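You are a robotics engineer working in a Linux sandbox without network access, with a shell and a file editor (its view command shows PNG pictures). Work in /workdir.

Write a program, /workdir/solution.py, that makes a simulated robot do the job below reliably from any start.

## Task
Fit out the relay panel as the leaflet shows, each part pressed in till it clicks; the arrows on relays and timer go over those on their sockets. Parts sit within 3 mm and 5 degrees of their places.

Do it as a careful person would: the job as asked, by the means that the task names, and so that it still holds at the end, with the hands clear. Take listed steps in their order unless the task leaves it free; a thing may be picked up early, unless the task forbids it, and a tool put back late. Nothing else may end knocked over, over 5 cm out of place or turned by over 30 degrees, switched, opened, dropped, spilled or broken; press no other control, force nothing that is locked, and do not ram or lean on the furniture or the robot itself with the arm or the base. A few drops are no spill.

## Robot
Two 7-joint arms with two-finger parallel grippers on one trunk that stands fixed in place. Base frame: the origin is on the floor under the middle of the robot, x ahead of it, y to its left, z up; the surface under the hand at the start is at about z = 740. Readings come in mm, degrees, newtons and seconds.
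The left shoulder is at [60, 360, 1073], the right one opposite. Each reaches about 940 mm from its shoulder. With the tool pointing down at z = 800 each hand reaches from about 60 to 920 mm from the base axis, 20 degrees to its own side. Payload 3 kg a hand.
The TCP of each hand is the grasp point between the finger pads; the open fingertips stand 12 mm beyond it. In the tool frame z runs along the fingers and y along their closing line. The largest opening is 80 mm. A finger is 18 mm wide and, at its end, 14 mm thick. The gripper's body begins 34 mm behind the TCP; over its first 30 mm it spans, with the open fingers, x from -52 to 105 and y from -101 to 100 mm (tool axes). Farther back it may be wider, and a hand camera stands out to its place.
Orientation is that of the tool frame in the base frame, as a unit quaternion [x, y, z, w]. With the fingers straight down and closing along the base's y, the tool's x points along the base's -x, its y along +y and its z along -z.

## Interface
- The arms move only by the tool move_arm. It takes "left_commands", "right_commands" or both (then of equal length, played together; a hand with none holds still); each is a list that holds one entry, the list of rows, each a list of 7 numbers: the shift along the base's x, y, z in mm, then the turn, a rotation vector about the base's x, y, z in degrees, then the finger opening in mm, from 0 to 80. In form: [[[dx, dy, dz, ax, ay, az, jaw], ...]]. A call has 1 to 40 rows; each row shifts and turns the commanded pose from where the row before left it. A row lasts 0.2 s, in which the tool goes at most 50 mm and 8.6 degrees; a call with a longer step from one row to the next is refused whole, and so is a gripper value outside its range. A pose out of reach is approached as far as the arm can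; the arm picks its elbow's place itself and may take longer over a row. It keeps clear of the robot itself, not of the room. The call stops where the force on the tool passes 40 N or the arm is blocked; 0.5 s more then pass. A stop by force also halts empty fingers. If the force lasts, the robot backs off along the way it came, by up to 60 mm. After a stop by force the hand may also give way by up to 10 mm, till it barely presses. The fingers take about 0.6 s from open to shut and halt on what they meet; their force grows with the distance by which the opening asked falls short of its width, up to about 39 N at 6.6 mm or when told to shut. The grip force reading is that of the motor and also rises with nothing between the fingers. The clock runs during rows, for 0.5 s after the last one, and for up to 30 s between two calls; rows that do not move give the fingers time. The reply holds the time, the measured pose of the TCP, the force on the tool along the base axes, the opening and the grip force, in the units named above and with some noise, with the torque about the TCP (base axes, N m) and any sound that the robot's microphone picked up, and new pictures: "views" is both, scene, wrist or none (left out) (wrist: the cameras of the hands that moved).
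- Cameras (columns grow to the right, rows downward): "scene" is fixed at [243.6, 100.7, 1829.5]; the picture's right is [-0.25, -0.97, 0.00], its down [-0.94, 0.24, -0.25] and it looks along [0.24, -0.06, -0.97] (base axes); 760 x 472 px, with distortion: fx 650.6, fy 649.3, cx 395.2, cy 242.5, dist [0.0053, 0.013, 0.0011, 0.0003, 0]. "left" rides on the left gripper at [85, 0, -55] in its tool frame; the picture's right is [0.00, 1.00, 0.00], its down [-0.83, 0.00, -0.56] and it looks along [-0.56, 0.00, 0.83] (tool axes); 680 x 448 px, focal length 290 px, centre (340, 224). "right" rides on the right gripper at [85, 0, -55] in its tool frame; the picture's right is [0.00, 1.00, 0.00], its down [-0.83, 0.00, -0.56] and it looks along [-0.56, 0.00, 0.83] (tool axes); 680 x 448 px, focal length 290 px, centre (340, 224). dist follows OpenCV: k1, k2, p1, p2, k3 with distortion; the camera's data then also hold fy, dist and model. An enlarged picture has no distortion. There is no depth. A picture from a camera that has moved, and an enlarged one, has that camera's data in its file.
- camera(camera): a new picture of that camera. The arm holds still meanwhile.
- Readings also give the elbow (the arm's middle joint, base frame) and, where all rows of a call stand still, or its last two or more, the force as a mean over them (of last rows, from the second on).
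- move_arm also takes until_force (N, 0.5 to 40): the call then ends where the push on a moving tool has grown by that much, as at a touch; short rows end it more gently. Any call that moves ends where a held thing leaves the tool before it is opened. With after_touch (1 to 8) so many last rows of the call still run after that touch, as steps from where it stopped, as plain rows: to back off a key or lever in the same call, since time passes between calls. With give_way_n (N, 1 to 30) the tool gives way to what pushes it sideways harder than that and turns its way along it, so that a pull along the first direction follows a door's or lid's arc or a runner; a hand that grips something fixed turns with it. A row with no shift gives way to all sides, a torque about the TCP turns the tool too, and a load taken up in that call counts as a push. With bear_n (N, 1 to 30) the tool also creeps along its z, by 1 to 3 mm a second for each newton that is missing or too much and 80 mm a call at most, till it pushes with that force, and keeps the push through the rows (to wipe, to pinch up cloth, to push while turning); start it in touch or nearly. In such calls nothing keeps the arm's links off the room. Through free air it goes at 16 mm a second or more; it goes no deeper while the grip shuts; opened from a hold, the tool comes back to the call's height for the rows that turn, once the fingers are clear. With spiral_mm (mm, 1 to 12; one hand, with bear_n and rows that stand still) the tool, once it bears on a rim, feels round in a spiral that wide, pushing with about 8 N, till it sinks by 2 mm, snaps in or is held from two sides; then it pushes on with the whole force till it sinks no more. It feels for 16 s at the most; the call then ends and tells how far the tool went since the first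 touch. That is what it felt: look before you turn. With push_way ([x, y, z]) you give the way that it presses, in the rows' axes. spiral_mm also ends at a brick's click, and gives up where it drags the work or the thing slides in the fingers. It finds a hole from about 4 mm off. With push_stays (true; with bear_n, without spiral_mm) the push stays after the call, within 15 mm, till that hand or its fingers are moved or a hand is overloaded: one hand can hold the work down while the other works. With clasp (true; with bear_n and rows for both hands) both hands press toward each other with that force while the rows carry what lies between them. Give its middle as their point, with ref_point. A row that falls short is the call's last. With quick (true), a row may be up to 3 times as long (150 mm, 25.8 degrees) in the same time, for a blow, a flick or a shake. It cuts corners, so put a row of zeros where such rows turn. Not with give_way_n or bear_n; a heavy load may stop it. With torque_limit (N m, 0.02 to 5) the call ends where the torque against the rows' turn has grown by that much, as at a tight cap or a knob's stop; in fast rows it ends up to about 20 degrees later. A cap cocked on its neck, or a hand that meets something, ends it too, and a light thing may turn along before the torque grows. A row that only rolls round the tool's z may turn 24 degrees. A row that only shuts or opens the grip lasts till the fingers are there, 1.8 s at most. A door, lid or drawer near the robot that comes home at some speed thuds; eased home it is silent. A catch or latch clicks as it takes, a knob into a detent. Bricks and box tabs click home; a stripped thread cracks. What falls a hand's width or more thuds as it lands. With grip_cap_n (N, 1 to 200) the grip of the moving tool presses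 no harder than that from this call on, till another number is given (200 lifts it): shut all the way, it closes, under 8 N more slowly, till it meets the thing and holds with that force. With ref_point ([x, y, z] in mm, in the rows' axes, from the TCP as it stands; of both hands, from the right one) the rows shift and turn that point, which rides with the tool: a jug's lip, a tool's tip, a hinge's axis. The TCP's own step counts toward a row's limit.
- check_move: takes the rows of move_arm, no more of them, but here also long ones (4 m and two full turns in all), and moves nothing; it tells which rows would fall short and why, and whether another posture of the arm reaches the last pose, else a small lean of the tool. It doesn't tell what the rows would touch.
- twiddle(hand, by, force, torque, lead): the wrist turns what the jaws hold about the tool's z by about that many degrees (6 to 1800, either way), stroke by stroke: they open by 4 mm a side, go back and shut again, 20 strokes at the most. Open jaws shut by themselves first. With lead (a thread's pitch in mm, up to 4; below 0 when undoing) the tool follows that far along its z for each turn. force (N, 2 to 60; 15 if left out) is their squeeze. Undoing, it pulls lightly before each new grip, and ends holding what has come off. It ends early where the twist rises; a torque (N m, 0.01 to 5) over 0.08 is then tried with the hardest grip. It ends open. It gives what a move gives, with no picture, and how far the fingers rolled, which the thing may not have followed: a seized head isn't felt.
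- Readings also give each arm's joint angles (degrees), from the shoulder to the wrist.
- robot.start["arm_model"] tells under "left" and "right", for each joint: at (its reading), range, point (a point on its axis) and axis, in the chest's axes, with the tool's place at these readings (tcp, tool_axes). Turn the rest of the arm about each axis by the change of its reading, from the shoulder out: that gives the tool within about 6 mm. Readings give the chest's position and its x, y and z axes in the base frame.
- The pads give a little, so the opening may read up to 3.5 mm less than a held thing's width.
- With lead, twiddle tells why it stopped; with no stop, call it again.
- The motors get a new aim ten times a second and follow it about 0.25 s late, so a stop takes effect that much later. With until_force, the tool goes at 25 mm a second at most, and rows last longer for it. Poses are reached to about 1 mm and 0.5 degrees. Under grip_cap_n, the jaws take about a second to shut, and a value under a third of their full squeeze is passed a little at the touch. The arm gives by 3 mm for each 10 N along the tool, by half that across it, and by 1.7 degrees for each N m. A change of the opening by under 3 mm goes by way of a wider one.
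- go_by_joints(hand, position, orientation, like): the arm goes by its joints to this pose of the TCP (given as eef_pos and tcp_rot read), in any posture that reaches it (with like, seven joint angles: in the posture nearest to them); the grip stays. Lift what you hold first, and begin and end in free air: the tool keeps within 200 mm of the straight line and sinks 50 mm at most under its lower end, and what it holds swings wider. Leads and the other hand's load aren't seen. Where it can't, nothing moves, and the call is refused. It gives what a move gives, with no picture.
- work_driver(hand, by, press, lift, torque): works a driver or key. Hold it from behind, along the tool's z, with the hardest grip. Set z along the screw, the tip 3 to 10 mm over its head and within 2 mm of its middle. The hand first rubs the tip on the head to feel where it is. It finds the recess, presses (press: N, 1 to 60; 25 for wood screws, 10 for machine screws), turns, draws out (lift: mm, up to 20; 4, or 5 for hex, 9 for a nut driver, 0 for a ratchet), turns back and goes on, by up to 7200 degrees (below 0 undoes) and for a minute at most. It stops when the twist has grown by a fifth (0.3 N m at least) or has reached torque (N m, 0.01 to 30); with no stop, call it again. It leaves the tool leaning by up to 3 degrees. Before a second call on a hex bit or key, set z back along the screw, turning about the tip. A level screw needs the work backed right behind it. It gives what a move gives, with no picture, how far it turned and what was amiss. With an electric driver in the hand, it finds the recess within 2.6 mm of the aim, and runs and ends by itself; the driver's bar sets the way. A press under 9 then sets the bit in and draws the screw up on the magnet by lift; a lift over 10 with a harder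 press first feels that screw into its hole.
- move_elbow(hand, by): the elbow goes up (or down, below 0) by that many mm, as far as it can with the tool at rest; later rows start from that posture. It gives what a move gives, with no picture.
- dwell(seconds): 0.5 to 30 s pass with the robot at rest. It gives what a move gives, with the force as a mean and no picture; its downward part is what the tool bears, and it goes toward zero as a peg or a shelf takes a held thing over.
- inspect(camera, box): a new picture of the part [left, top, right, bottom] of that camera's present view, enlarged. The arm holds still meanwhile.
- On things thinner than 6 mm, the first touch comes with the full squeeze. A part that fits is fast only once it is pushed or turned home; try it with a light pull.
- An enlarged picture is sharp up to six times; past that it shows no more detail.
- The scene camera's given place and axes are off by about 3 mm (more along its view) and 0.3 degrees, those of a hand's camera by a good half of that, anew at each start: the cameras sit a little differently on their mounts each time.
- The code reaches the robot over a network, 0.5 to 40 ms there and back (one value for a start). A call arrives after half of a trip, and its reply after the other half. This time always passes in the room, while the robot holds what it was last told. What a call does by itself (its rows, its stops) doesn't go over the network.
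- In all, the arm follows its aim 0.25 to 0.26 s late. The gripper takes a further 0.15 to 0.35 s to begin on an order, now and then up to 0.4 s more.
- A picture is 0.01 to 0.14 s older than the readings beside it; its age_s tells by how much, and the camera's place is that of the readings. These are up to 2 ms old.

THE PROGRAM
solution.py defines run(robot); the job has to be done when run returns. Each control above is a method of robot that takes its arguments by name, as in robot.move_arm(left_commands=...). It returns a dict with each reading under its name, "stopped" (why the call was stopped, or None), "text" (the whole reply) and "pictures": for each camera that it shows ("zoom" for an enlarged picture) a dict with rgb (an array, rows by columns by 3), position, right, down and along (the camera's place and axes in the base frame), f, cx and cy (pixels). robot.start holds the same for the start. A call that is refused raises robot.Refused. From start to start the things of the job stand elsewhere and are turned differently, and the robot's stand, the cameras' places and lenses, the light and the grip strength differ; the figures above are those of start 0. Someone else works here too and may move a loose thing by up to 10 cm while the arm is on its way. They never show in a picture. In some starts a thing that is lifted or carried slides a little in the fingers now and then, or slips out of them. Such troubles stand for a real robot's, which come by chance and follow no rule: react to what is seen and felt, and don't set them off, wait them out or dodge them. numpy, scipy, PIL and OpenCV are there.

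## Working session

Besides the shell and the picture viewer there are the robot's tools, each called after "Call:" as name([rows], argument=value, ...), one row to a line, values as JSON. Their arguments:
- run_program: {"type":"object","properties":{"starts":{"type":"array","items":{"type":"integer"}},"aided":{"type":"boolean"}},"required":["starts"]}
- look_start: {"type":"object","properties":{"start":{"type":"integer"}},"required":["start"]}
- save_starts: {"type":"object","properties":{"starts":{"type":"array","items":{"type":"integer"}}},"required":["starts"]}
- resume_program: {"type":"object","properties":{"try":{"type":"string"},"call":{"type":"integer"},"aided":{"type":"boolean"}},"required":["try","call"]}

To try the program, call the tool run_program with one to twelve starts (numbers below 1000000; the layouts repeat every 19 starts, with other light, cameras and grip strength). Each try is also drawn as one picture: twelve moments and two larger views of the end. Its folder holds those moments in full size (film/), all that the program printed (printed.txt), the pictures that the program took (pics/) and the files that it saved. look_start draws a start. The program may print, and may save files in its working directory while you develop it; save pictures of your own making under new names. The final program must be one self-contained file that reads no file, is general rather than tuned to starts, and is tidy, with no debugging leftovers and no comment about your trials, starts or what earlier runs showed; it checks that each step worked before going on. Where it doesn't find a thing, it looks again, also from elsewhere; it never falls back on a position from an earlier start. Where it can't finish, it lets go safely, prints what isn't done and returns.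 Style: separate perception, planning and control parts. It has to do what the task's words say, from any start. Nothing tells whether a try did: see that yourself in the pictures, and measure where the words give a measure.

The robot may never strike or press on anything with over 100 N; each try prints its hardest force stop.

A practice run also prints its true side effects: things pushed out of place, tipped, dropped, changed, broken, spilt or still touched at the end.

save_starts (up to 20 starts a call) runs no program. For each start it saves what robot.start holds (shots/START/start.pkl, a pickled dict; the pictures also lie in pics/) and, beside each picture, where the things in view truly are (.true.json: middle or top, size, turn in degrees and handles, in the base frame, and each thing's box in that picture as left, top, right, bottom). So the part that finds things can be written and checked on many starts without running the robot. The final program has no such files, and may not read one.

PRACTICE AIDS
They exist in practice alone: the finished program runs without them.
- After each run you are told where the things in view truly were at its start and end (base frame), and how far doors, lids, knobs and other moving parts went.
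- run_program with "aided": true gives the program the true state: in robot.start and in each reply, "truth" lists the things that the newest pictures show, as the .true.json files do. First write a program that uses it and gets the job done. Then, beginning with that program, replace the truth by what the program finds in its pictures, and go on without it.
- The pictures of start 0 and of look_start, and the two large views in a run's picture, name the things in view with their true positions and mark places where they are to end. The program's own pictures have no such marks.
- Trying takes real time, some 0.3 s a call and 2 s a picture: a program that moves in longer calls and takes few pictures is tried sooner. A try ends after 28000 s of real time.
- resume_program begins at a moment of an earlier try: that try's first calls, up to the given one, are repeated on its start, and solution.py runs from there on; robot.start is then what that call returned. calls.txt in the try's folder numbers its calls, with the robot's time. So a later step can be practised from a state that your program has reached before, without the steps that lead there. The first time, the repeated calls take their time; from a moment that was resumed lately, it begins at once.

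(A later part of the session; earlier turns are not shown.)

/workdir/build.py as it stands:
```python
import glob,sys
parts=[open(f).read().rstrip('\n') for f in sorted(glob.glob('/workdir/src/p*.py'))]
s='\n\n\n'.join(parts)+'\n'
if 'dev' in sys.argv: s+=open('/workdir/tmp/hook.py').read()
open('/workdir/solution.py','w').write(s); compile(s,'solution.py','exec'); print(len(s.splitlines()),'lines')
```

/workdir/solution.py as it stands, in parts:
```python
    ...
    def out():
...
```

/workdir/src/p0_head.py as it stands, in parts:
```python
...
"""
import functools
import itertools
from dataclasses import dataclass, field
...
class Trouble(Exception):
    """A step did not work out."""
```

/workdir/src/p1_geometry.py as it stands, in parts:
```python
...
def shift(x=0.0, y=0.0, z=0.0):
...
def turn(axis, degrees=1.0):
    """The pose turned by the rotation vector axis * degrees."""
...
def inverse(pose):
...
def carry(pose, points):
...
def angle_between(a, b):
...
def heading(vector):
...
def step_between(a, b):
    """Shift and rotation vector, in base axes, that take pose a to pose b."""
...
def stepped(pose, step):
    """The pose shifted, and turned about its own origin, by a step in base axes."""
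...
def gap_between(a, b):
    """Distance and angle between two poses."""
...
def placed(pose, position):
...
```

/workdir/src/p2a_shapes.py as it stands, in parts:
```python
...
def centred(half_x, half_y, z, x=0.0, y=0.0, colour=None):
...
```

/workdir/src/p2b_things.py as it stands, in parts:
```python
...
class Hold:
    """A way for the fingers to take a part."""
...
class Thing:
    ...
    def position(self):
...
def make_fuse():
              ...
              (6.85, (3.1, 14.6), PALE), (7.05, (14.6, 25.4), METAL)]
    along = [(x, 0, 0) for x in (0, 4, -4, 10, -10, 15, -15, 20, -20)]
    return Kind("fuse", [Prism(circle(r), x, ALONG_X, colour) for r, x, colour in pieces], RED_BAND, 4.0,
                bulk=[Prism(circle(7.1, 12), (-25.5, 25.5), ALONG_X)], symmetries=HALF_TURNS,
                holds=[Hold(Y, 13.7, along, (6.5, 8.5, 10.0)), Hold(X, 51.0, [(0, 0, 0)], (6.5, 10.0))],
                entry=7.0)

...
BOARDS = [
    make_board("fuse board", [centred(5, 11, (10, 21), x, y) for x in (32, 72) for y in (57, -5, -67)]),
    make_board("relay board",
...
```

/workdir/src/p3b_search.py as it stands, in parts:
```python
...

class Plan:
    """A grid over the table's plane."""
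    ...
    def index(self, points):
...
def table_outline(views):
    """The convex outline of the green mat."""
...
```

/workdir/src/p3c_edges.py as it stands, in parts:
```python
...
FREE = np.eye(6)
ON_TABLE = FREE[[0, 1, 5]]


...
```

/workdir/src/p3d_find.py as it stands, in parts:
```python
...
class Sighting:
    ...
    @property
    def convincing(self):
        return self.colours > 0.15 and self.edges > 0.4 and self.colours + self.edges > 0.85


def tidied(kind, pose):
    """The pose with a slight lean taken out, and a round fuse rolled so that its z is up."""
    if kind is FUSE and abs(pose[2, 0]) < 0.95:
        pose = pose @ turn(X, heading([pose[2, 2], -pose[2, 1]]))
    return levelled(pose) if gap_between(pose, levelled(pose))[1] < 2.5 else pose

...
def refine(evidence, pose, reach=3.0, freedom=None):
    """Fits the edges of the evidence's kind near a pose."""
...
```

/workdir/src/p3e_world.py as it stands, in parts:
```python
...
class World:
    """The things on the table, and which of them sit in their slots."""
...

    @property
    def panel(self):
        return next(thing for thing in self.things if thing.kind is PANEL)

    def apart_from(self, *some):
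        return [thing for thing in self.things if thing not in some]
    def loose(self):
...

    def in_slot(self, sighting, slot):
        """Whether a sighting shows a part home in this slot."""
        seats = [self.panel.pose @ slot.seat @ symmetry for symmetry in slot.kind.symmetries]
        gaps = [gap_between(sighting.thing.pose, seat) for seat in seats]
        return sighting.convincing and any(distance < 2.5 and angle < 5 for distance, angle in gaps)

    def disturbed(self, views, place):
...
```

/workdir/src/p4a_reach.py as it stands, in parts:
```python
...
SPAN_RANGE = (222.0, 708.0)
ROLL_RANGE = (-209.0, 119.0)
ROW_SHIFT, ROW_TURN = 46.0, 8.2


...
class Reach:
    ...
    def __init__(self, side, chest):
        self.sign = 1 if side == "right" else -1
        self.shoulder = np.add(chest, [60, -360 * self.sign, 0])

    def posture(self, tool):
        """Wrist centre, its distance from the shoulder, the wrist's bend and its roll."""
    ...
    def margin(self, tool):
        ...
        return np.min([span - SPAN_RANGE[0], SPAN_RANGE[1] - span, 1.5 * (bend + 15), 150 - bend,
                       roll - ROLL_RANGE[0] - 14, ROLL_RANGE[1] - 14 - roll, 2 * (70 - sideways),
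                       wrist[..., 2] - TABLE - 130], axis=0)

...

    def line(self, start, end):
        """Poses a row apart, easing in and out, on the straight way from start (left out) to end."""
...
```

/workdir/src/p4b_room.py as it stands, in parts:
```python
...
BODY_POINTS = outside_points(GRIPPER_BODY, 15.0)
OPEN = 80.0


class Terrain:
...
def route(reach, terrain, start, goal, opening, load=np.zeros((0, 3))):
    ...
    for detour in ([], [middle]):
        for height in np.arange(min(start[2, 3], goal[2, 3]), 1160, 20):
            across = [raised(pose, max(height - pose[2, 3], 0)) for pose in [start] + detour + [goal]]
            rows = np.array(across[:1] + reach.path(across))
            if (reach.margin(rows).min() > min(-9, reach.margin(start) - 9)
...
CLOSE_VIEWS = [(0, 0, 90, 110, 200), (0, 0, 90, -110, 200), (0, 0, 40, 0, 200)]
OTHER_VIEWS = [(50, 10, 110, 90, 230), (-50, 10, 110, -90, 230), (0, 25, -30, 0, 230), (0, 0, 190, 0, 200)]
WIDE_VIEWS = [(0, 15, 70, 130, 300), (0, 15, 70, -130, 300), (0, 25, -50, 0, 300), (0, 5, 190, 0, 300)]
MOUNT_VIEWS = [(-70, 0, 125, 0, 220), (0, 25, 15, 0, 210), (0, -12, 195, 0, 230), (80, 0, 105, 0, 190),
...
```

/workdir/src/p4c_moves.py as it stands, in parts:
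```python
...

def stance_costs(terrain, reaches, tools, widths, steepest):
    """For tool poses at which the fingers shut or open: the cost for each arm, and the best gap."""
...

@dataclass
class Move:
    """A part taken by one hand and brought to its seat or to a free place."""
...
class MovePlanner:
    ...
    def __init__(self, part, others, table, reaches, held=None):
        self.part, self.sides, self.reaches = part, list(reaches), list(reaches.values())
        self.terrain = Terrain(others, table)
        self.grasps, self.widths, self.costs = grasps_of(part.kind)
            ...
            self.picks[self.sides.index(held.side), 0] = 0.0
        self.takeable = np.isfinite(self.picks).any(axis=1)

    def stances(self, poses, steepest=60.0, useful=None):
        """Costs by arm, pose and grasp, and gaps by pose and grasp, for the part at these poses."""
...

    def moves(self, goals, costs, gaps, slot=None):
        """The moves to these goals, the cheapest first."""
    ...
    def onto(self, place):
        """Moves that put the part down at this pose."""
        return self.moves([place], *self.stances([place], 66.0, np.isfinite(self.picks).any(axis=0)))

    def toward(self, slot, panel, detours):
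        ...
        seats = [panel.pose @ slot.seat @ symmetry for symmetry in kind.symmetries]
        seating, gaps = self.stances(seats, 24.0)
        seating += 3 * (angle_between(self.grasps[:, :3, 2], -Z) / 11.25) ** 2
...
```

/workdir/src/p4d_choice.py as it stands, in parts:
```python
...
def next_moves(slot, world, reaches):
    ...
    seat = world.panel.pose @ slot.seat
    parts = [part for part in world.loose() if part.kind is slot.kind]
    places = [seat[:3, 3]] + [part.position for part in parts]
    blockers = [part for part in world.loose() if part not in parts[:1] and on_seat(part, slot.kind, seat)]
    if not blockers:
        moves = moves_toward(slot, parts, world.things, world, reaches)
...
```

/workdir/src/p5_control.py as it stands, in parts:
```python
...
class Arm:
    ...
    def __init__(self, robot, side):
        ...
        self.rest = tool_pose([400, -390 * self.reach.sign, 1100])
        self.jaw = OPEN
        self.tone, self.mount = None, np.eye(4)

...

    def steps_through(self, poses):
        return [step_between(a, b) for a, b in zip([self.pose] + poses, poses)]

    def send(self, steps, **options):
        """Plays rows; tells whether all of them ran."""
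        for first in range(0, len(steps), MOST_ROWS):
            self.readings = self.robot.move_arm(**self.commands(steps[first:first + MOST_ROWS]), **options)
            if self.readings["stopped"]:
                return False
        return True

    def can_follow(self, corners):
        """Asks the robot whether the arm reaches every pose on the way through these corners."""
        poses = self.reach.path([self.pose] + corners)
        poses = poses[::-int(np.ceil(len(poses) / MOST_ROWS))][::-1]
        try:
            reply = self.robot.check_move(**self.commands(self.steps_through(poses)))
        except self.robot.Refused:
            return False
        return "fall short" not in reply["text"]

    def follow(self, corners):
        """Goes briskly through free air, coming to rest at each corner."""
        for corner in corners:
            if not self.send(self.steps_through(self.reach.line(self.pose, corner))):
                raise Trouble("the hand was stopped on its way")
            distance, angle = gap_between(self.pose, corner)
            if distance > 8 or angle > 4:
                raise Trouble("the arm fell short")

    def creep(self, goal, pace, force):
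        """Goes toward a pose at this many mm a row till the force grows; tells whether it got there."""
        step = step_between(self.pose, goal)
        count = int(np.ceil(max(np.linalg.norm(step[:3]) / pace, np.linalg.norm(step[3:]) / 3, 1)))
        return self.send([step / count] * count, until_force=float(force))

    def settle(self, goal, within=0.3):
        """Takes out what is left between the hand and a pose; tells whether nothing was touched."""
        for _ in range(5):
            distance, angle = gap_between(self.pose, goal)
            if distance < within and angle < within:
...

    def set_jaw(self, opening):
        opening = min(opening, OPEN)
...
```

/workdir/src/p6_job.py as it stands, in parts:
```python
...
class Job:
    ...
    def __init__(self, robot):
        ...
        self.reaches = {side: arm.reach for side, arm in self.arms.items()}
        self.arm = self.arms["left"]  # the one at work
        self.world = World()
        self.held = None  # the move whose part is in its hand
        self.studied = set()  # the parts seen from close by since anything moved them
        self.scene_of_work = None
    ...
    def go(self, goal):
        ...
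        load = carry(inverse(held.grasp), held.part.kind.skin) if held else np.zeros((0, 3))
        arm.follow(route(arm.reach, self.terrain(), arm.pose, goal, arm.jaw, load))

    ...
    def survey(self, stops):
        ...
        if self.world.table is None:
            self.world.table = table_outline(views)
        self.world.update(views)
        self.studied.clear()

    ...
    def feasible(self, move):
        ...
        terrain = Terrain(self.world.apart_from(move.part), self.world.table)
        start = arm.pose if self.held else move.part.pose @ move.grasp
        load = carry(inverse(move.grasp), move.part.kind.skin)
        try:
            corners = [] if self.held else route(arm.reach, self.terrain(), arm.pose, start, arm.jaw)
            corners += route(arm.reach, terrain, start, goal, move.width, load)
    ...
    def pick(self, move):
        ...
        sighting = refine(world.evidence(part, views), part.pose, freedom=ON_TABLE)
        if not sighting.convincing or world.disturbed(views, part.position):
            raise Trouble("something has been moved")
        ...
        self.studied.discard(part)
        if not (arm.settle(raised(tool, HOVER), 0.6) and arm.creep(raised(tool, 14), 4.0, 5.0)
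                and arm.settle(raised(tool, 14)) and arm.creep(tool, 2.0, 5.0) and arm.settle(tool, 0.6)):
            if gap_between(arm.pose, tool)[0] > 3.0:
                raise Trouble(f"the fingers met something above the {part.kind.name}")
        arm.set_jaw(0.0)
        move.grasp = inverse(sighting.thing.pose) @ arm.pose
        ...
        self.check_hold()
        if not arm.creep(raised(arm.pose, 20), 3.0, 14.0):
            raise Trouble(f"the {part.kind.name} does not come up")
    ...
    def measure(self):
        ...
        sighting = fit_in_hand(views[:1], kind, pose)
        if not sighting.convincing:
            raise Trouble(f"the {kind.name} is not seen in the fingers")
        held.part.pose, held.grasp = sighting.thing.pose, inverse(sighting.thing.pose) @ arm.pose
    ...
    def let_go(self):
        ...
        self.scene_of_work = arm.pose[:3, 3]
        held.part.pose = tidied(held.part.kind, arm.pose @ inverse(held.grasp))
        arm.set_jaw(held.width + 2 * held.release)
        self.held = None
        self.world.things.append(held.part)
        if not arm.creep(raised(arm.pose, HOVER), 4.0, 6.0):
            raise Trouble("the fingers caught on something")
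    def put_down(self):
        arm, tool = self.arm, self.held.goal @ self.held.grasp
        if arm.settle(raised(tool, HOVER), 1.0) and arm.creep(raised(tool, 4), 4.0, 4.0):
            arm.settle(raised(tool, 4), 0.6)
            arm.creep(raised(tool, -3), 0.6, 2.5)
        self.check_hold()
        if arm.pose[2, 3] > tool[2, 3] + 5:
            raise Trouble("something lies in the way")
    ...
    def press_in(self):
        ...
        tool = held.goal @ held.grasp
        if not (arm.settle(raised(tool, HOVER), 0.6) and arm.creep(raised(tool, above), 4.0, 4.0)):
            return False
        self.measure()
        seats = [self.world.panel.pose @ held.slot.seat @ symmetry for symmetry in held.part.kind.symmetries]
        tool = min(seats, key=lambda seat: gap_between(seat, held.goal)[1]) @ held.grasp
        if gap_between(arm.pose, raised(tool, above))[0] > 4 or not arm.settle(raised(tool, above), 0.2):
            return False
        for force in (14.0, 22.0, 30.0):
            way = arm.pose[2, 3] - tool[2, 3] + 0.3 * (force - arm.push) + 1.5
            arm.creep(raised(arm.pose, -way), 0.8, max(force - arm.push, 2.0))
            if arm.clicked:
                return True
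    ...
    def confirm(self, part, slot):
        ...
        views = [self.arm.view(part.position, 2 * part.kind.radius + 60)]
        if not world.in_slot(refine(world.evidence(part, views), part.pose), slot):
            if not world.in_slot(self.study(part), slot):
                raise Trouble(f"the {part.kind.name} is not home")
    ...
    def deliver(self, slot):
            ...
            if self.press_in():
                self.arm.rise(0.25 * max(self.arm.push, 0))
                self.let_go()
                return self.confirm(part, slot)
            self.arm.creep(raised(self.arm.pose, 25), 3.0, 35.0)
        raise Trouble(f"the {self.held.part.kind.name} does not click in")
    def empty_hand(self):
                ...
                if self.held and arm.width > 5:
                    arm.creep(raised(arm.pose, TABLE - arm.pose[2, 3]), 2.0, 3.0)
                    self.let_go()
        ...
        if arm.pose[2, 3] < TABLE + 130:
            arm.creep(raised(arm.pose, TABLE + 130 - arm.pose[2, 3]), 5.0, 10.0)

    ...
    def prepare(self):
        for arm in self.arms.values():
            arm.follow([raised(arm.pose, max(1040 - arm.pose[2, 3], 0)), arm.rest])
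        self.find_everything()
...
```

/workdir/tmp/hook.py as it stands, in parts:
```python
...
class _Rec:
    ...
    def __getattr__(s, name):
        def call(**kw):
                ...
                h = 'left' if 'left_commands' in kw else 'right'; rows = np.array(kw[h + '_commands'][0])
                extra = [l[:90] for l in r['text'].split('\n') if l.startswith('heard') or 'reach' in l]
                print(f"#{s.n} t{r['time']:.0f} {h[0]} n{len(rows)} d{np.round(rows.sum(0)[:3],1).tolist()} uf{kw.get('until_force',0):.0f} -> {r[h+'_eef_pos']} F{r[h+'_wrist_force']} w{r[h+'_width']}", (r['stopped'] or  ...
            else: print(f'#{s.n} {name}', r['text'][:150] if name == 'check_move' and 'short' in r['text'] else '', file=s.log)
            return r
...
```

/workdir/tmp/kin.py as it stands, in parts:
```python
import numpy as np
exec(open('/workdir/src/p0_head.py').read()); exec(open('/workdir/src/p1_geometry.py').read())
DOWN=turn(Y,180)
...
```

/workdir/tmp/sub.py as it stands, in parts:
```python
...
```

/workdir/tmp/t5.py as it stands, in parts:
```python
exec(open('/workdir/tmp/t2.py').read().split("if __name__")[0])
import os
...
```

```bash
cd /workdir; cat > tmp/e1.py <<'E'
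exec(open('/workdir/tmp/sub.py').read())
# ---- reach
sub('p4a_reach.py','''ROLL_RANGE = (-209.0, 119.0)
ROW_SHIFT, ROW_TURN = 46.0, 8.2
''','''ROLL_RANGE = (-180.0, 105.0)  # beyond it the elbow swings out
ROW_SHIFT, ROW_TURN = 46.0, 8.2
STAGE_ROWS = 7
''')
sub('p4a_reach.py','''        self.shoulder = np.add(chest, [60, -360 * self.sign, 0])
''','''        self.shoulder = np.add(chest, [60, -360 * self.sign, 0])
        self.wall = -np.inf  # the y of the wall at the table's right end
''')
sub('p4a_reach.py','''                       roll - ROLL_RANGE[0] - 14, ROLL_RANGE[1] - 14 - roll, 2 * (70 - sideways),
                       wrist[..., 2] - TABLE - 130], axis=0)''','''                       roll - ROLL_RANGE[0], ROLL_RANGE[1] - roll, 2 * (70 - sideways),
                       wrist[..., 2] - TABLE - 130, wrist[..., 1] - self.wall - 130], axis=0)''')
s=open('/workdir/src/p4a_reach.py').read()
s=s[:s.index('    def line(self')]+'''    def course(self, start, end):
        """The straight way between two poses: the pose at any share of it, and its length in rows."""
        def at(share):
            return (shift(*(start[:3, 3] + share * travel)) @ turn(Z, yaw_a + share * (yaw_b - yaw_a))
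                    @ turn(lean_a + share * (lean_b - lean_a)) @ DOWN)

        (yaw_a, lean_a), (yaw_b, lean_b) = self.yaw_and_lean(start), self.yaw_and_lean(end)
        travel = end[:3, 3] - start[:3, 3]
        swing = abs(yaw_b - yaw_a) + np.linalg.norm(lean_b - lean_a)
        return at, max(np.linalg.norm(travel) / ROW_SHIFT, swing / ROW_TURN)

    def line(self, start, end):
        """Poses a row apart, easing in and out, on the way from start (left out) to end."""
        at, rows = self.course(start, end)
        weights = np.r_[0.4, np.ones(int(np.ceil(rows))), 0.4, 0.1] if rows > 0.15 else np.ones(1)
        return [at(share) for share in np.cumsum(weights) / weights.sum()]

    def stages(self, start, end):
        """Stops on that way, so near together that the elbow cannot stray far between them."""
        at, rows = self.course(start, end)
        return [at(share) for share in np.linspace(0, 1, int(rows / STAGE_ROWS) + 2)[1:]]

    def path(self, corners):
        """The rows through several poses."""
        return [pose for start, end in zip(corners, corners[1:]) for pose in self.line(start, end)]
'''
open('/workdir/src/p4a_reach.py','w').write(s)
# ---- room
sub('p4b_room.py','''OPEN = 80.0
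''','''OPEN = 80.0
TRAVEL_LEVEL = TABLE + 72  # above any part that may have been moved into the way
''')
sub('p4b_room.py','''        for height in np.arange(min(start[2, 3], goal[2, 3]), 1160, 20):
            across = [raised(pose, max(height - pose[2, 3], 0)) for pose in [start] + detour + [goal]]
''','''        for level in np.arange(TRAVEL_LEVEL, 1140, 15):
            across = [raised(pose, max(level - carry(pose, points)[:, 2].min(), 0))
                      for pose in [start] + detour + [goal]]
''')
sub('p4b_room.py','''OTHER_VIEWS = [(50, 10, 110, 90, 230), (-50, 10, 110, -90, 230), (0, 25, -30, 0, 230), (0, 0, 190, 0, 200)]
''','')
# ---- moves
s=open('/workdir/src/p4c_moves.py').read()
a=s.index('def stance_costs'); b=s.index('@dataclass\nclass Move')
s=s[:a]+'''def stance_costs(terrain, reaches, tools, widths, steepest, give=0.0):
    """For tool poses at which the fingers shut or open: the cost for each arm, and the best gap.

    With some give, the usual margins are waived and the hand may come that much too low.
    """
    care = 0.0 if give else 1.0
    lean = angle_between(tools[:, :3, 2], -Z)
    roll = np.abs(90 - angle_between(tools[:, :3, 1], Z))
    costs, gaps = np.full((len(reaches), len(tools)), np.inf), np.zeros(len(tools))
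    left = np.flatnonzero((lean < steepest) & (roll < 25))
    margins = np.array([reach.margin(tools[left]) for reach in reaches]) + 6 * (1 - care)
    costs[:, left] = np.where(margins > 0, np.maximum(25 - margins, 0) / 10 + lean[left] / 25, np.inf)
    left = left[margins.max(axis=0) > 0]
    left = left[terrain.room(tools[left], BODY_POINTS, 3 + 4.5 * care) > 4 * care - give]
    crowding = np.full(len(tools), np.inf)
    for (gap, price), width in itertools.product(FINGER_GAPS, np.unique(widths[left])):
        trying = left[(widths[left] == width) & (gaps[left] == 0) & (roll[left] < 3 * gap)]
        fingers = finger_points(width + 2 * gap, width)
        fitting = trying[terrain.room(tools[trying], fingers, 1.5 * care) > care - give]
        gaps[fitting] = gap
        crowding[fitting] = (price + 1.0 * (terrain.room(tools[fitting], fingers, 4.5) < 1)
                             + 1.5 * (terrain.room(tools[fitting], BODY_POINTS, 18) < 8))
    return costs + crowding + give, gaps


'''+s[b:]
a=s.index('    def stances('); b=s.index('    def moves(')
s=s[:a]+'''    def stances(self, poses, steepest=60.0, useful=None, give=8.0):
        """Costs by arm, pose and grasp, and gaps by pose and grasp, for the part at these poses."""
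        chosen = np.arange(len(self.grasps)) if useful is None else np.flatnonzero(useful)
        costs = np.full((len(self.reaches), len(poses), len(self.grasps)), np.inf)
        gaps = np.zeros(costs.shape[1:])
        for k, pose in enumerate(poses):
            tools = pose @ self.grasps
            costs[:, k, chosen], gaps[k, chosen] = stance_costs(
                self.terrain, self.reaches, tools[chosen], self.widths[chosen], steepest)
            for allowance in (1.5, give) if self.held else ():
                if np.isinf(costs[self.sides.index(self.held.side), k, 0]):
                    costs[:, k, :1], gaps[k, :1] = stance_costs(
                        self.terrain, self.reaches, tools[:1], self.widths[:1], steepest + 6, allowance)
        return costs, gaps

'''+s[b:]
s=s.replace('''        self.part, self.sides, self.reaches = part, list(reaches), list(reaches.values())
''','''        self.part, self.held = part, held
        self.sides, self.reaches = list(reaches), list(reaches.values())
''').replace("self.stances([place], 66.0, np.isfinite(self.picks).any(axis=0))","self.stances([place], useful=np.isfinite(self.picks).any(axis=0))").replace("self.stances(seats, 24.0)","self.stances(seats, 24.0, give=1.5)")
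open('/workdir/src/p4c_moves.py','w').write(s)
# ---- choice
sub('p4d_choice.py','''    parts = [part for part in world.loose() if part.kind is slot.kind]
    places = [seat[:3, 3]] + [part.position for part in parts]
    blockers = [part for part in world.loose() if part not in parts[:1] and on_seat(part, slot.kind, seat)]
''','''    squatters = [part for part in world.loose() if on_seat(part, slot.kind, seat)]
    parts = [part for part in world.loose() if part.kind is slot.kind]
    parts = [part for part in parts if part in squatters][:1] or parts
    places = [seat[:3, 3]] + [part.position for part in parts]
    blockers = [part for part in squatters if part not in parts]
''')
# ---- find / world
sub('p3d_find.py','''    def convincing(self):
        return self.colours > 0.15 and self.edges > 0.4 and self.colours + self.edges > 0.85
''','''    def convincing(self):
        """Good enough for a thing that was searched for."""
        return self.colours > 0.15 and self.edges > 0.4 and self.colours + self.edges > 0.85

    @property
    def borne_out(self):
        """Good enough for a thing that was expected there."""
        return self.convincing or (self.edges > 0.65 and self.colours > -0.2)
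''')
sub('p3e_world.py','return sighting.convincing and any(distance','return sighting.borne_out and any(distance')
sub('p3b_search.py','class Plan:','class Plan:')
sub('p3c_edges.py','''ON_TABLE = FREE[[0, 1, 5]]
''','''ON_TABLE, UP_OR_DOWN = FREE[[0, 1, 5]], FREE[[2]]
''')
# ---- control
s=open('/workdir/src/p5_control.py').read()
s=s.replace('''        self.jaw = OPEN
        self.tone''','''        self.aim, self.jaw = self.pose, OPEN  # what the arm was last told
        self.tone''')
a=s.index('    def steps_through'); b=s.index('    def set_jaw')
s=s[:a]+'''    def steps_through(self, poses):
        return [step_between(a, b) for a, b in zip([self.aim] + poses, poses)]

    def send(self, steps, **options):
        """Plays rows; tells whether all of them ran."""
        for first in range(0, len(steps), MOST_ROWS):
            rows = steps[first:first + MOST_ROWS]
            self.readings = self.robot.move_arm(**self.commands(rows), **options)
            self.aim = functools.reduce(stepped, rows, self.aim)
            if self.readings["stopped"]:
                self.aim = self.pose
                return False
        return True

    def can_follow(self, corners):
        """Asks the robot whether the arm reaches every pose on the way through these corners."""
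        poses = self.reach.path([self.aim] + corners)
        poses = poses[::-int(np.ceil(len(poses) / MOST_ROWS))][::-1]
        try:
            reply = self.robot.check_move(**self.commands(self.steps_through(poses)))
        except self.robot.Refused:
            return False
        return "fall short" not in reply["text"]

    def square_up(self):
        """Brings the elbow back over the line from the shoulder to the wrist if it has strayed."""
        joints = list(self.readings[f"{self.side}_joint angles"])
        if abs(joints[2]) < 15:
            return
        wrist, _, _, roll = self.reach.posture(self.aim)
        joints[0], joints[2], joints[6] = self.reach.sign * heading(wrist - self.reach.shoulder), 0, roll
        with contextlib.suppress(self.robot.Refused):
            self.readings = self.robot.go_by_joints(
                hand=self.side, position=self.aim[:3, 3].tolist(), like=[float(angle) for angle in joints],
                orientation=Rotation.from_matrix(self.aim[:3, :3]).as_quat().tolist())
            if self.readings["stopped"]:
                self.aim = self.pose
                raise Trouble("the hand was stopped on its way")

    def glide(self, goal):
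        """Goes briskly and straight to a pose."""
        for _ in range(2):
            if not self.send(self.steps_through(self.reach.line(self.aim, goal))):
                raise Trouble("the hand was stopped on its way")
            distance, angle = gap_between(self.pose, goal)
            if distance < 4 and angle < 2:
                return
            self.aim = self.pose
        if distance > 12 or angle > 6:
            raise Trouble("the arm fell short")

    def follow(self, corners):
        """Goes through free air from corner to corner, feeling its way where it goes straight down."""
        for corner in corners:
            step = step_between(self.aim, corner)
            if np.abs(step[[0, 1, 3, 4, 5]]).max() > 3:
                for stop in self.reach.stages(self.aim, corner):
                    self.square_up()
                    self.glide(stop)
            elif step[2] > 0:
                self.glide(corner)
            elif not self.creep(corner, 5.0, 6.0):
                raise Trouble("the hand met something on its way down")

    def creep(self, goal, pace, force):
        """Goes toward a pose at this many mm a row till the force grows; tells whether it got there.

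        In free air, where the hand ends up corrects the notion of its aim, a little each time.
        """
        step = step_between(self.aim, goal)
        count = int(np.ceil(max(np.linalg.norm(step[:3]) / pace, np.linalg.norm(step[3:]) / 3, 1)))
        arrived = self.send([step / count] * count, until_force=float(force))
        if np.linalg.norm(self.force) < 2.5:
            miss = step_between(self.aim, self.pose)
            self.aim = stepped(self.aim, miss * (0.3 if np.linalg.norm(miss) < 2.5 else 1.0))
        return arrived

    def relax(self):
        """Takes the strain out of the arm."""
        if np.linalg.norm(self.force) > 2.5:
            self.send([step_between(self.aim, self.pose)])

'''+s[b:]
s=s.replace('''    @property
    def push(self):
        """The force with which the hand bears down."""
        return self.readings[f"{self.side}_wrist_force"][2]
''','''    @property
    def force(self):
        return np.array(self.readings[f"{self.side}_wrist_force"])
''')
open('/workdir/src/p5_control.py','w').write(s)
sub('p0_head.py','import functools\n','import contextlib\nimport functools\n')
# ---- job
sub('p6_job.py','arm.follow(route(arm.reach, self.terrain(), arm.pose, goal, arm.jaw, load))','arm.follow(route(arm.reach, self.terrain(), arm.aim, goal, arm.jaw, load))')
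sub('p6_job.py','''            self.world.table = table_outline(views)
''','''            self.world.table = table_outline(views)
            self.reaches["right"].wall = self.world.table[:, 1].min()
''')
sub('p6_job.py','start = arm.pose if self.held else','start = arm.aim if self.held else')
sub('p6_job.py','route(arm.reach, self.terrain(), arm.pose, start, arm.jaw)','route(arm.reach, self.terrain(), arm.aim, start, arm.jaw)')
sub('p6_job.py','if not sighting.convincing or world.disturbed','if not sighting.borne_out or world.disturbed')
sub('p6_job.py','''        if not (arm.settle(raised(tool, HOVER), 0.6) and arm.creep(raised(tool, 14), 4.0, 5.0)
                and arm.settle(raised(tool, 14)) and arm.creep(tool, 2.0, 5.0) and arm.settle(tool, 0.6)):
            if gap_between(arm.pose, tool)[0] > 3.0:
                raise Trouble(f"the fingers met something above the {part.kind.name}")
''','''        all(arm.creep(raised(tool, height), pace, 5.0) for height, pace in [(HOVER - 5, 3), (15, 4), (0, 2)])
        if gap_between(arm.pose, tool)[0] > 3.0:
            raise Trouble(f"the fingers met something above the {part.kind.name}")
''')
sub('p6_job.py','arm.creep(raised(arm.pose, 20), 3.0, 14.0)','arm.creep(raised(arm.aim, 20), 3.0, 14.0)')
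sub('p6_job.py','''        if not sighting.convincing:
            raise Trouble(f"the {kind.name} is not seen in the fingers")''','''        if not sighting.borne_out:
            raise Trouble(f"the {kind.name} is not seen in the fingers")''')
sub('p6_job.py','''        held.part.pose = tidied(held.part.kind, arm.pose @ inverse(held.grasp))
''','''        arm.relax()
        held.part.pose = tidied(held.part.kind, arm.pose @ inverse(held.grasp))
''')
sub('p6_job.py','arm.creep(raised(arm.pose, HOVER), 4.0, 6.0)','arm.creep(raised(arm.aim, HOVER), 4.0, 6.0)')
sub('p6_job.py','''        if arm.settle(raised(tool, HOVER), 1.0) and arm.creep(raised(tool, 4), 4.0, 4.0):
            arm.settle(raised(tool, 4), 0.6)
            arm.creep(raised(tool, -3), 0.6, 2.5)
        self.check_hold()
        if arm.pose[2, 3] > tool[2, 3] + 5:''','''        if arm.creep(raised(tool, HOVER - 5), 3.0, 4.0) and arm.creep(raised(tool, 4), 4.0, 4.0):
            arm.creep(raised(tool, -3), 0.6, 2.5)
        self.check_hold()
        if arm.pose[2, 3] > tool[2, 3] + 9:''')
sub('p6_job.py','if not (arm.settle(raised(tool, HOVER), 0.6) and arm.creep(raised(tool, above), 4.0, 4.0)):','if not (arm.creep(raised(tool, HOVER - 5), 3.0, 4.0) and arm.creep(raised(tool, above + 3), 4.0, 4.0)):')
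sub('p6_job.py','''        if gap_between(arm.pose, raised(tool, above))[0] > 4 or not arm.settle(raised(tool, above), 0.2):
            return False
        for force in (14.0, 22.0, 30.0):
            way = arm.pose[2, 3] - tool[2, 3] + 0.3 * (force - arm.push) + 1.5
            arm.creep(raised(arm.pose, -way), 0.8, max(force - arm.push, 2.0))
''','''        if gap_between(arm.pose, raised(tool, above))[0] > 6 or not arm.creep(raised(tool, above), 1.0, 4.0):
            return False
        for force in (16.0, 24.0, 32.0):
            way = arm.aim[2, 3] - tool[2, 3] + 0.3 * force + 1.5
            arm.creep(raised(arm.aim, -way), 0.8, max(force - arm.force[2], 2.0))
''')
sub('p6_job.py','''        if not world.in_slot(refine(world.evidence(part, views), part.pose), slot):
''','''        if not world.in_slot(refine(world.evidence(part, views), self.seat_for(part.pose, slot), 4.0, UP_OR_DOWN), slot):
''')
sub('p6_job.py','''        seats = [self.world.panel.pose @ held.slot.seat @ symmetry for symmetry in held.part.kind.symmetries]
        tool = min(seats, key=lambda seat: gap_between(seat, held.goal)[1]) @ held.grasp
''','''        tool = self.world.seat_for(held.goal, held.slot) @ held.grasp
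''')
sub('p6_job.py','''        if not world.in_slot(refine(world.evidence(part, views), self.seat_for(part.pose, slot), 4.0, UP_OR_DOWN), slot):
            if not world.in_slot(self.study(part), slot):
                raise Trouble(f"the {part.kind.name} is not home")
''','''        glance = refine(world.evidence(part, views), world.seat_for(part.pose, slot), 4.0, UP_OR_DOWN)
        if not (world.in_slot(glance, slot) or world.in_slot(self.study(part), slot)):
            raise Trouble(f"the {part.kind.name} is not home")
''')
sub('p3e_world.py','''    def in_slot(self, sighting, slot):
        """Whether a sighting shows a part home in this slot."""
        seats = [self.panel.pose @ slot.seat @ symmetry for symmetry in slot.kind.symmetries]
        gaps = [gap_between(sighting.thing.pose, seat) for seat in seats]
        return sighting.borne_out and any(distance < 2.5 and angle < 5 for distance, angle in gaps)
''','''    def seat_for(self, pose, slot):
        """Of the poses in which a part is home in this slot, the one turned most like the given one."""
        seats = [self.panel.pose @ slot.seat @ symmetry for symmetry in slot.kind.symmetries]
        return min(seats, key=lambda seat: gap_between(seat, pose)[1])

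    def in_slot(self, sighting, slot):
        """Whether a sighting shows a part home in this slot."""
        distance, angle = gap_between(sighting.thing.pose, self.seat_for(sighting.thing.pose, slot))
        return sighting.borne_out and distance < 2.5 and angle < 5
''')
sub('p6_job.py','''                self.arm.rise(0.25 * max(self.arm.push, 0))
''','')
sub('p6_job.py','self.arm.creep(raised(self.arm.pose, 25), 3.0, 35.0)','self.arm.creep(placed(self.arm.aim, self.arm.pose[:3, 3] + 25 * Z), 3.0, 35.0)')
sub('p6_job.py','''        arm = self.arm
        if self.held and arm.width > 5:
            try:''','''        arm = self.arm
        arm.send([STILL] * 3)
        if self.held and arm.width > 5:
            try:''')
sub('p6_job.py','arm.creep(raised(arm.pose, TABLE - arm.pose[2, 3]), 2.0, 3.0)','arm.creep(raised(arm.aim, TABLE - arm.aim[2, 3]), 2.0, 3.0)')
sub('p6_job.py','arm.creep(raised(arm.pose, TABLE + 130 - arm.pose[2, 3]), 5.0, 10.0)','arm.creep(raised(arm.aim, TABLE + 130 - arm.aim[2, 3]), 5.0, 10.0)')
sub('p6_job.py','arm.follow([raised(arm.pose, max(1040 - arm.pose[2, 3], 0)), arm.rest])','arm.follow([raised(arm.aim, max(1040 - arm.aim[2, 3], 1)), arm.rest])')
sub('/workdir/tmp/hook.py','''            else: print(f'#{s.n} {name}',''','''            elif name == 'go_by_joints': h = kw['hand']; print(f"#{s.n} joints {h[0]} -> {r[h+'_eef_pos']} {r[h+'_joint angles']} {r['stopped']}", file=s.log)
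            else: print(f'#{s.n} {name}',''')
sub('/workdir/tmp/hook.py',"if l.startswith('heard') or 'reach' in l]","if l.startswith('heard') or 'reach' in l or 'leant' in l]")
E
python3 tmp/e1.py && python3 build.py dev && grep -n "settle\|\.push\|\.rise" src/*.py; OMP_NUM_THREADS=1 python3 tmp/t5.py 0 20 21 3 23 24 25 26 27 > tmp/o1 2>&1 & OMP_NUM_THREADS=1 python3 /workdir/tmp/t5.py 9 10 11 12 13 14 15 16 17 18 > /workdir/tmp/o2 2>&1; wait; cat /workdir/tmp/o1 /workdir/tmp/o2
```

```text
2081 lines
0 0 35 l0 r9 >l17 l5 l0 l0 r2 >l36 >l16 l0 r0 r3 l2
20 1 27 l0 >r18 l5 >l23 l5 l0 r0 r0 >l18 r0 r0 >r23 r2 r2
21 2 9 l0 l4 l5 l0 l0 r0 l0 r0 r2 r2
3 3 11 l0 NONE:back fuse[[563.0, 175.0], [468.0, -104.0]] NONE:front fuse[[468.0, -104.0]] l0 r0 l0 l0 r0 r2 r3
23 4 23 l0 l5 l7 l0 l0 r0 r0 >r20 l0 r2 >r32 >r19 r2
24 5 49 >l12 l0 >l17 l4 >l18 l5 l0 r0 l0 >l32 >l17 l0 l0 >r19 r2 r6
25 6 13 l2 l13 >l23 l5 r4 r0 r0 NONE:relay K3[[566.0, -93.0]] l0 l2 l2
26 7 29 l0 l5 >l17 l5 l0 r0 r0 >r29 >l16 l0 r1 r2 l2
27 8 10 l0 l4 >r17 l5 l0 r0 l0 l0 l0 r2 r2
9 9 30 l0 l5 l5 l0 r0 r0 >l35 >l16 l0 r0 l2 r2
10 10 15 l0 l4 >l18 l5 l0 r0 r0 r0 r0 >r14 r2 r2
11 11 20 l0 l6 r6 l0 r0 >r17 r0 >l17 l0 r0 r4 r2
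12 12 27 l2 l7 l12 l0 r0 l1 >r29 >r17 r0 l0 l2 r2
13 13 20 l0 l4 l5 l0 r0 l0 r0 r1 >r34 >r21 r4 l2
14 14 11 r3 r7 NONE:front fuse[[743.0, 60.0]] >l13 r1 r0 r0 r0 r0 r2 r2
15 15 11 l0 l4 l6 l0 l0 l2 l2 l0 r6 >r21 r2
16 16 11 l0 l7 l8 l0 r0 r1 r2 r1 >r19 r2 r2
17 17 10 l1 l6 NONE:front fuse[[483.0, 389.0]] l0 r0 r0 l0 r0 r2 l2
18 18 23 l0 l5 >l24 l5 l0 r0 r1 >r29 >r16 r0 r0 r2 r2
```

```bash
cd /workdir; cat > tmp/t8.py <<'E'
exec(open('/workdir/tmp/t5.py').read().rsplit('if __name__',1)[0])
for s,k in [(3,1),(14,2),(17,2)]:
    table,things=world(s); P=[t for t in things if t.kind is PANEL][0]
    F=[t for t in things if t.kind is FUSE]; 
    for j in range(k): F[j].pose=P.pose@SLOTS[j].seat
    mp=MovePlanner(F[2],[t for t in things if t is not F[2]],table,R)
    print(s,'takeable',mp.takeable, F[2].position)
    seat=P.pose@SLOTS[k].seat
    c,g=mp.stances([seat],24.0); print(np.isfinite(c).sum(axis=(1,2)))
    tool=seat@shift(z=6.5)@DOWN
    for gap in (2,3):
        pts=finger_points(13.7+2*gap,13.7)
        for m in (0,1.5): 
            print(gap,m,mp.terrain.room(tool,pts,m),end=' ')
        w=carry(tool,pts); d=w[:,2]-mp.terrain.grown[1.5][mp.terrain.PLAN.index(w)]; print(pts[np.argsort(d)[:3]].round(1).tolist())
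    print('body',mp.terrain.room(tool,BODY_POINTS,7.5),[r.margin(tool) for r in R.values()])
E
OMP_NUM_THREADS=1 python3 tmp/t8.py
```

```text
3 takeable [False False] [ 468. -104.  747.]
[51 42]
2 0 [7.79998779] 2 1.5 [7.79998779] [[-7.2, 6.9, 12.0], [-9.0, 8.5, 12.0], [-9.0, 11.7, 12.0]]
3 0 [7.79998779] 3 1.5 [7.79998779] [[-9.0, 15.4, 12.0], [-7.2, 6.9, 12.0], [-9.0, 8.6, 12.0]]
body [34.40985107] [np.float64(77.68633019946449), np.float64(-19.46213989692916)]
14 takeable [ True  True] [530. 172. 747.]
[ 8 24]
2 0 [7.79998779] 2 1.5 [7.79998779] [[7.2, 22.8, 12.0], [3.6, 22.8, 12.0], [0.0, 22.8, 12.0]]
3 0 [7.79998779] 3 1.5 [-3.68200684] [[1.5, 23.8, 9.5], [1.5, 23.8, 4.5], [1.5, 23.8, -0.5]]
body [34.27593994] [np.float64(-34.224416979104944), np.float64(28.774890326280683)]
17 takeable [False False] [483.27524316 388.86225338 752.86644181]
[48 48]
2 0 [7.79998779] 2 1.5 [7.79998779] [[7.2, 22.8, 12.0], [3.6, 22.8, 12.0], [0.0, 22.8, 12.0]]
3 0 [7.79998779] 3 1.5 [-6.75646973] [[-7.2, 23.8, 12.0], [7.2, 23.8, 12.0], [-10.0, 29.8, -8.0]]
body [34.27893066] [np.float64(9.797359571293896), np.float64(52.887337582119315)]
```

```bash
cd /workdir; cat > tmp/t9.py <<'E'
exec(open('/workdir/tmp/t5.py').read().rsplit('if __name__',1)[0])
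for s in map(int,sys.argv[1:]):
    W=World(); W.table,W.things=world(s); out=[]; t0=time.time(); R['right'].wall=W.table[:,1].min()
    for slot in SLOTS:
        for it in range(6):
            ms=next_moves(slot,W,R)
            if not ms:
                L=[p for p in W.loose() if p.kind is slot.kind]; out.append(f'NONE:{slot.name}{[np.round(p.position).tolist() for p in L]}'); L[0].pose=W.panel.pose@slot.seat; W.seated[slot]=L[0]; break
            b=ms[0]
            try:
                T=Terrain(W.apart_from(b.part),W.table); r=route(R[b.side],T,b.part.pose@b.grasp,raised(b.goal@b.grasp,42),b.width,carry(inverse(b.grasp),b.part.kind.skin)); hh=max(p[2,3] for p in r)
            except Trouble: hh=9999
            out.append(f"{'' if b.slot else '>' if b.part.kind is slot.kind else '['+b.part.kind.name+']'}{b.side[0]}{b.cost:.0f}"+(f'h{hh-740:.0f}' if hh>960 else '')); b.part.pose=b.goal
            if b.slot: W.seated[slot]=b.part; break
        else: out.append('LOOP')
    print(s,s%19,round(time.time()-t0),*out,flush=True)
E
export OMP_NUM_THREADS=1; python3 tmp/t9.py 3 14 > tmp/o1 2>&1 & python3 tmp/t9.py 17 25 20; wait; cat tmp/o1
cat > tmp/t8.py <<'E'
exec(open('/workdir/tmp/t5.py').read().rsplit('if __name__',1)[0])
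ims=[]
for s,xy in [(3,(468,-104)),(3,(563,175)),(14,(743,60)),(17,(483,389))]:
    S=getviews(s); table,things=world(s)
    c=[p for p in S if p['tag']=='close' and np.linalg.norm(np.array(p['thing']['centre'][:2])-xy)<10]
    ims.append(draw(c[-1]['view'],[t for t in things if t.kind is not LEAFLET]))
cv2.imwrite('/workdir/tmp/a.png',np.vstack([np.hstack(ims[:2]),np.hstack(ims[2:])])[:,:,::-1])
E
python3 tmp/t8.py
```

```text
17 17 13 l1 l6 [fuse cover]l0 l6 l0 r0 r0 l0 r0 r2 l2
25 6 24 l2 l13 >l23 l5 r4 r0 r0 [timer]r0 >l17 l0 r0 l2 l2
20 1 24 l0 >r18 l5 >l23 l5 l0 r0 r0 >l18 r0 r0 >r23 r2 r2
3 3 21 l0 [relay]l0 l4 NONE:front fuse[[563.0, 175.0, 759.0]] l0 l0 r0 l0 r0 r2 r3
14 14 12 r3 r7 NONE:front fuse[[743.0, 60.0, 747.0]] >l13 r1 r0 r0 r0 r0 r2 r2
```

View /workdir/tmp/a.png

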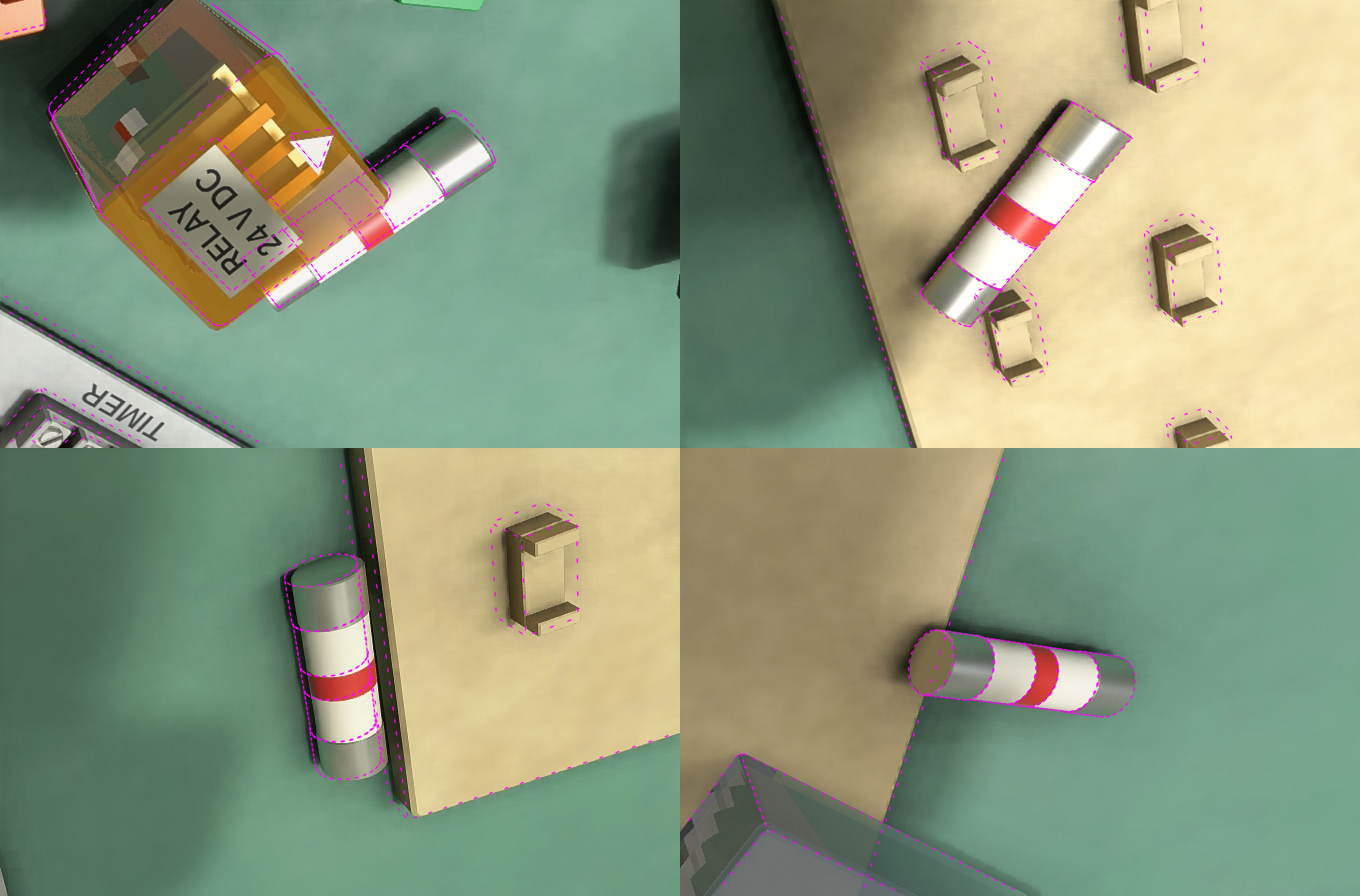

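```bash
cd /workdir; cat > tmp/t8.py <<'E'
exec(open('/workdir/tmp/t5.py').read().rsplit('if __name__',1)[0])
for s,xy in [(3,(563,175)),(14,(743,60))]:
    table,things=world(s); P=[t for t in things if t.kind is PANEL][0]
    F=sorted([t for t in things if t.kind is FUSE],key=lambda t:-np.linalg.norm(t.position[:2]-xy)); 
    for j in range(2): F[j].pose=P.pose@SLOTS[j].seat
    mp=MovePlanner(F[2],[t for t in things if t is not F[2]],table,R)
    print(s,'takeable',mp.takeable, F[2].pose.round(2), np.isfinite(mp.picks).sum(1))
    seat=P.pose@SLOTS[2].seat
    c,g=mp.stances([seat],24.0); print(np.isfinite(c).sum(axis=(1,2)))
    for d in range(3): print(len(mp.toward(SLOTS[2],P,d)))
    for i in np.flatnonzero(np.isfinite(mp.picks).any(0))[:6]: print(mp.grasps[i][:3,3].round(1),mp.widths[i],mp.pick_gaps[i],mp.picks[:,i])
E
OMP_NUM_THREADS=1 python3 tmp/t8.py
```

```text
3 takeable [False False] [[ 7.0000e-01  7.2000e-01  0.0000e+00  5.6335e+02]
 [-7.2000e-01  7.0000e-01 -0.0000e+00  1.7478e+02]
 [-0.0000e+00  0.0000e+00  1.0000e+00  7.5875e+02]
 [ 0.0000e+00  0.0000e+00  0.0000e+00  1.0000e+00]] [0 0]
[51 42]
0
0
0
14 takeable [False False] [[-1.00e+00 -2.00e-02  0.00e+00  7.43e+02]
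 [ 2.00e-02 -1.00e+00  0.00e+00  6.00e+01]
 [ 0.00e+00  0.00e+00  1.00e+00  7.47e+02]
 [ 0.00e+00  0.00e+00  0.00e+00  1.00e+00]] [0 0]
[ 8 24]
0
0
0
```

```bash
cd /workdir; cat > tmp/e1.py <<'E'
exec(open('/workdir/tmp/sub.py').read())
sub('p2b_things.py','''    along = [(x, 0, 0) for x in (0, 4, -4, 10, -10, 15, -15, 20, -20)]
''','''    along = [(x, 0, 0) for x in (0, 4, -4, 10, -10, 15, -15, 20, -20)]
    across = [(0, y, 0) for y in (0, 3, -3, 6, -6)]
''')
sub('p2b_things.py',"Hold(X, 51.0, [(0, 0, 0)], (6.5, 10.0))","Hold(X, 51.0, across, (6.5, 10.0))")
sub('p2b_things.py',"centred(5, 11, (10, 21), x, y)","centred(4.3, 10.5, (10, 21), x, y)")
E
python3 tmp/e1.py; export OMP_NUM_THREADS=1; python3 tmp/t9.py 3  > tmp/o1 2>&1 & python3 tmp/t9.py 14; wait; cat tmp/o1; python3 build.py dev
```

```text
14 14 9 r3 r7 >l18 r4 >l13 r1 r0 r0 r0 r0 r2 r2
3 3 22 l0 [relay]l0 l4 NONE:front fuse[[563.0, 175.0, 759.0]] l0 l0 r0 l0 r0 r2 r3
2082 lines
```

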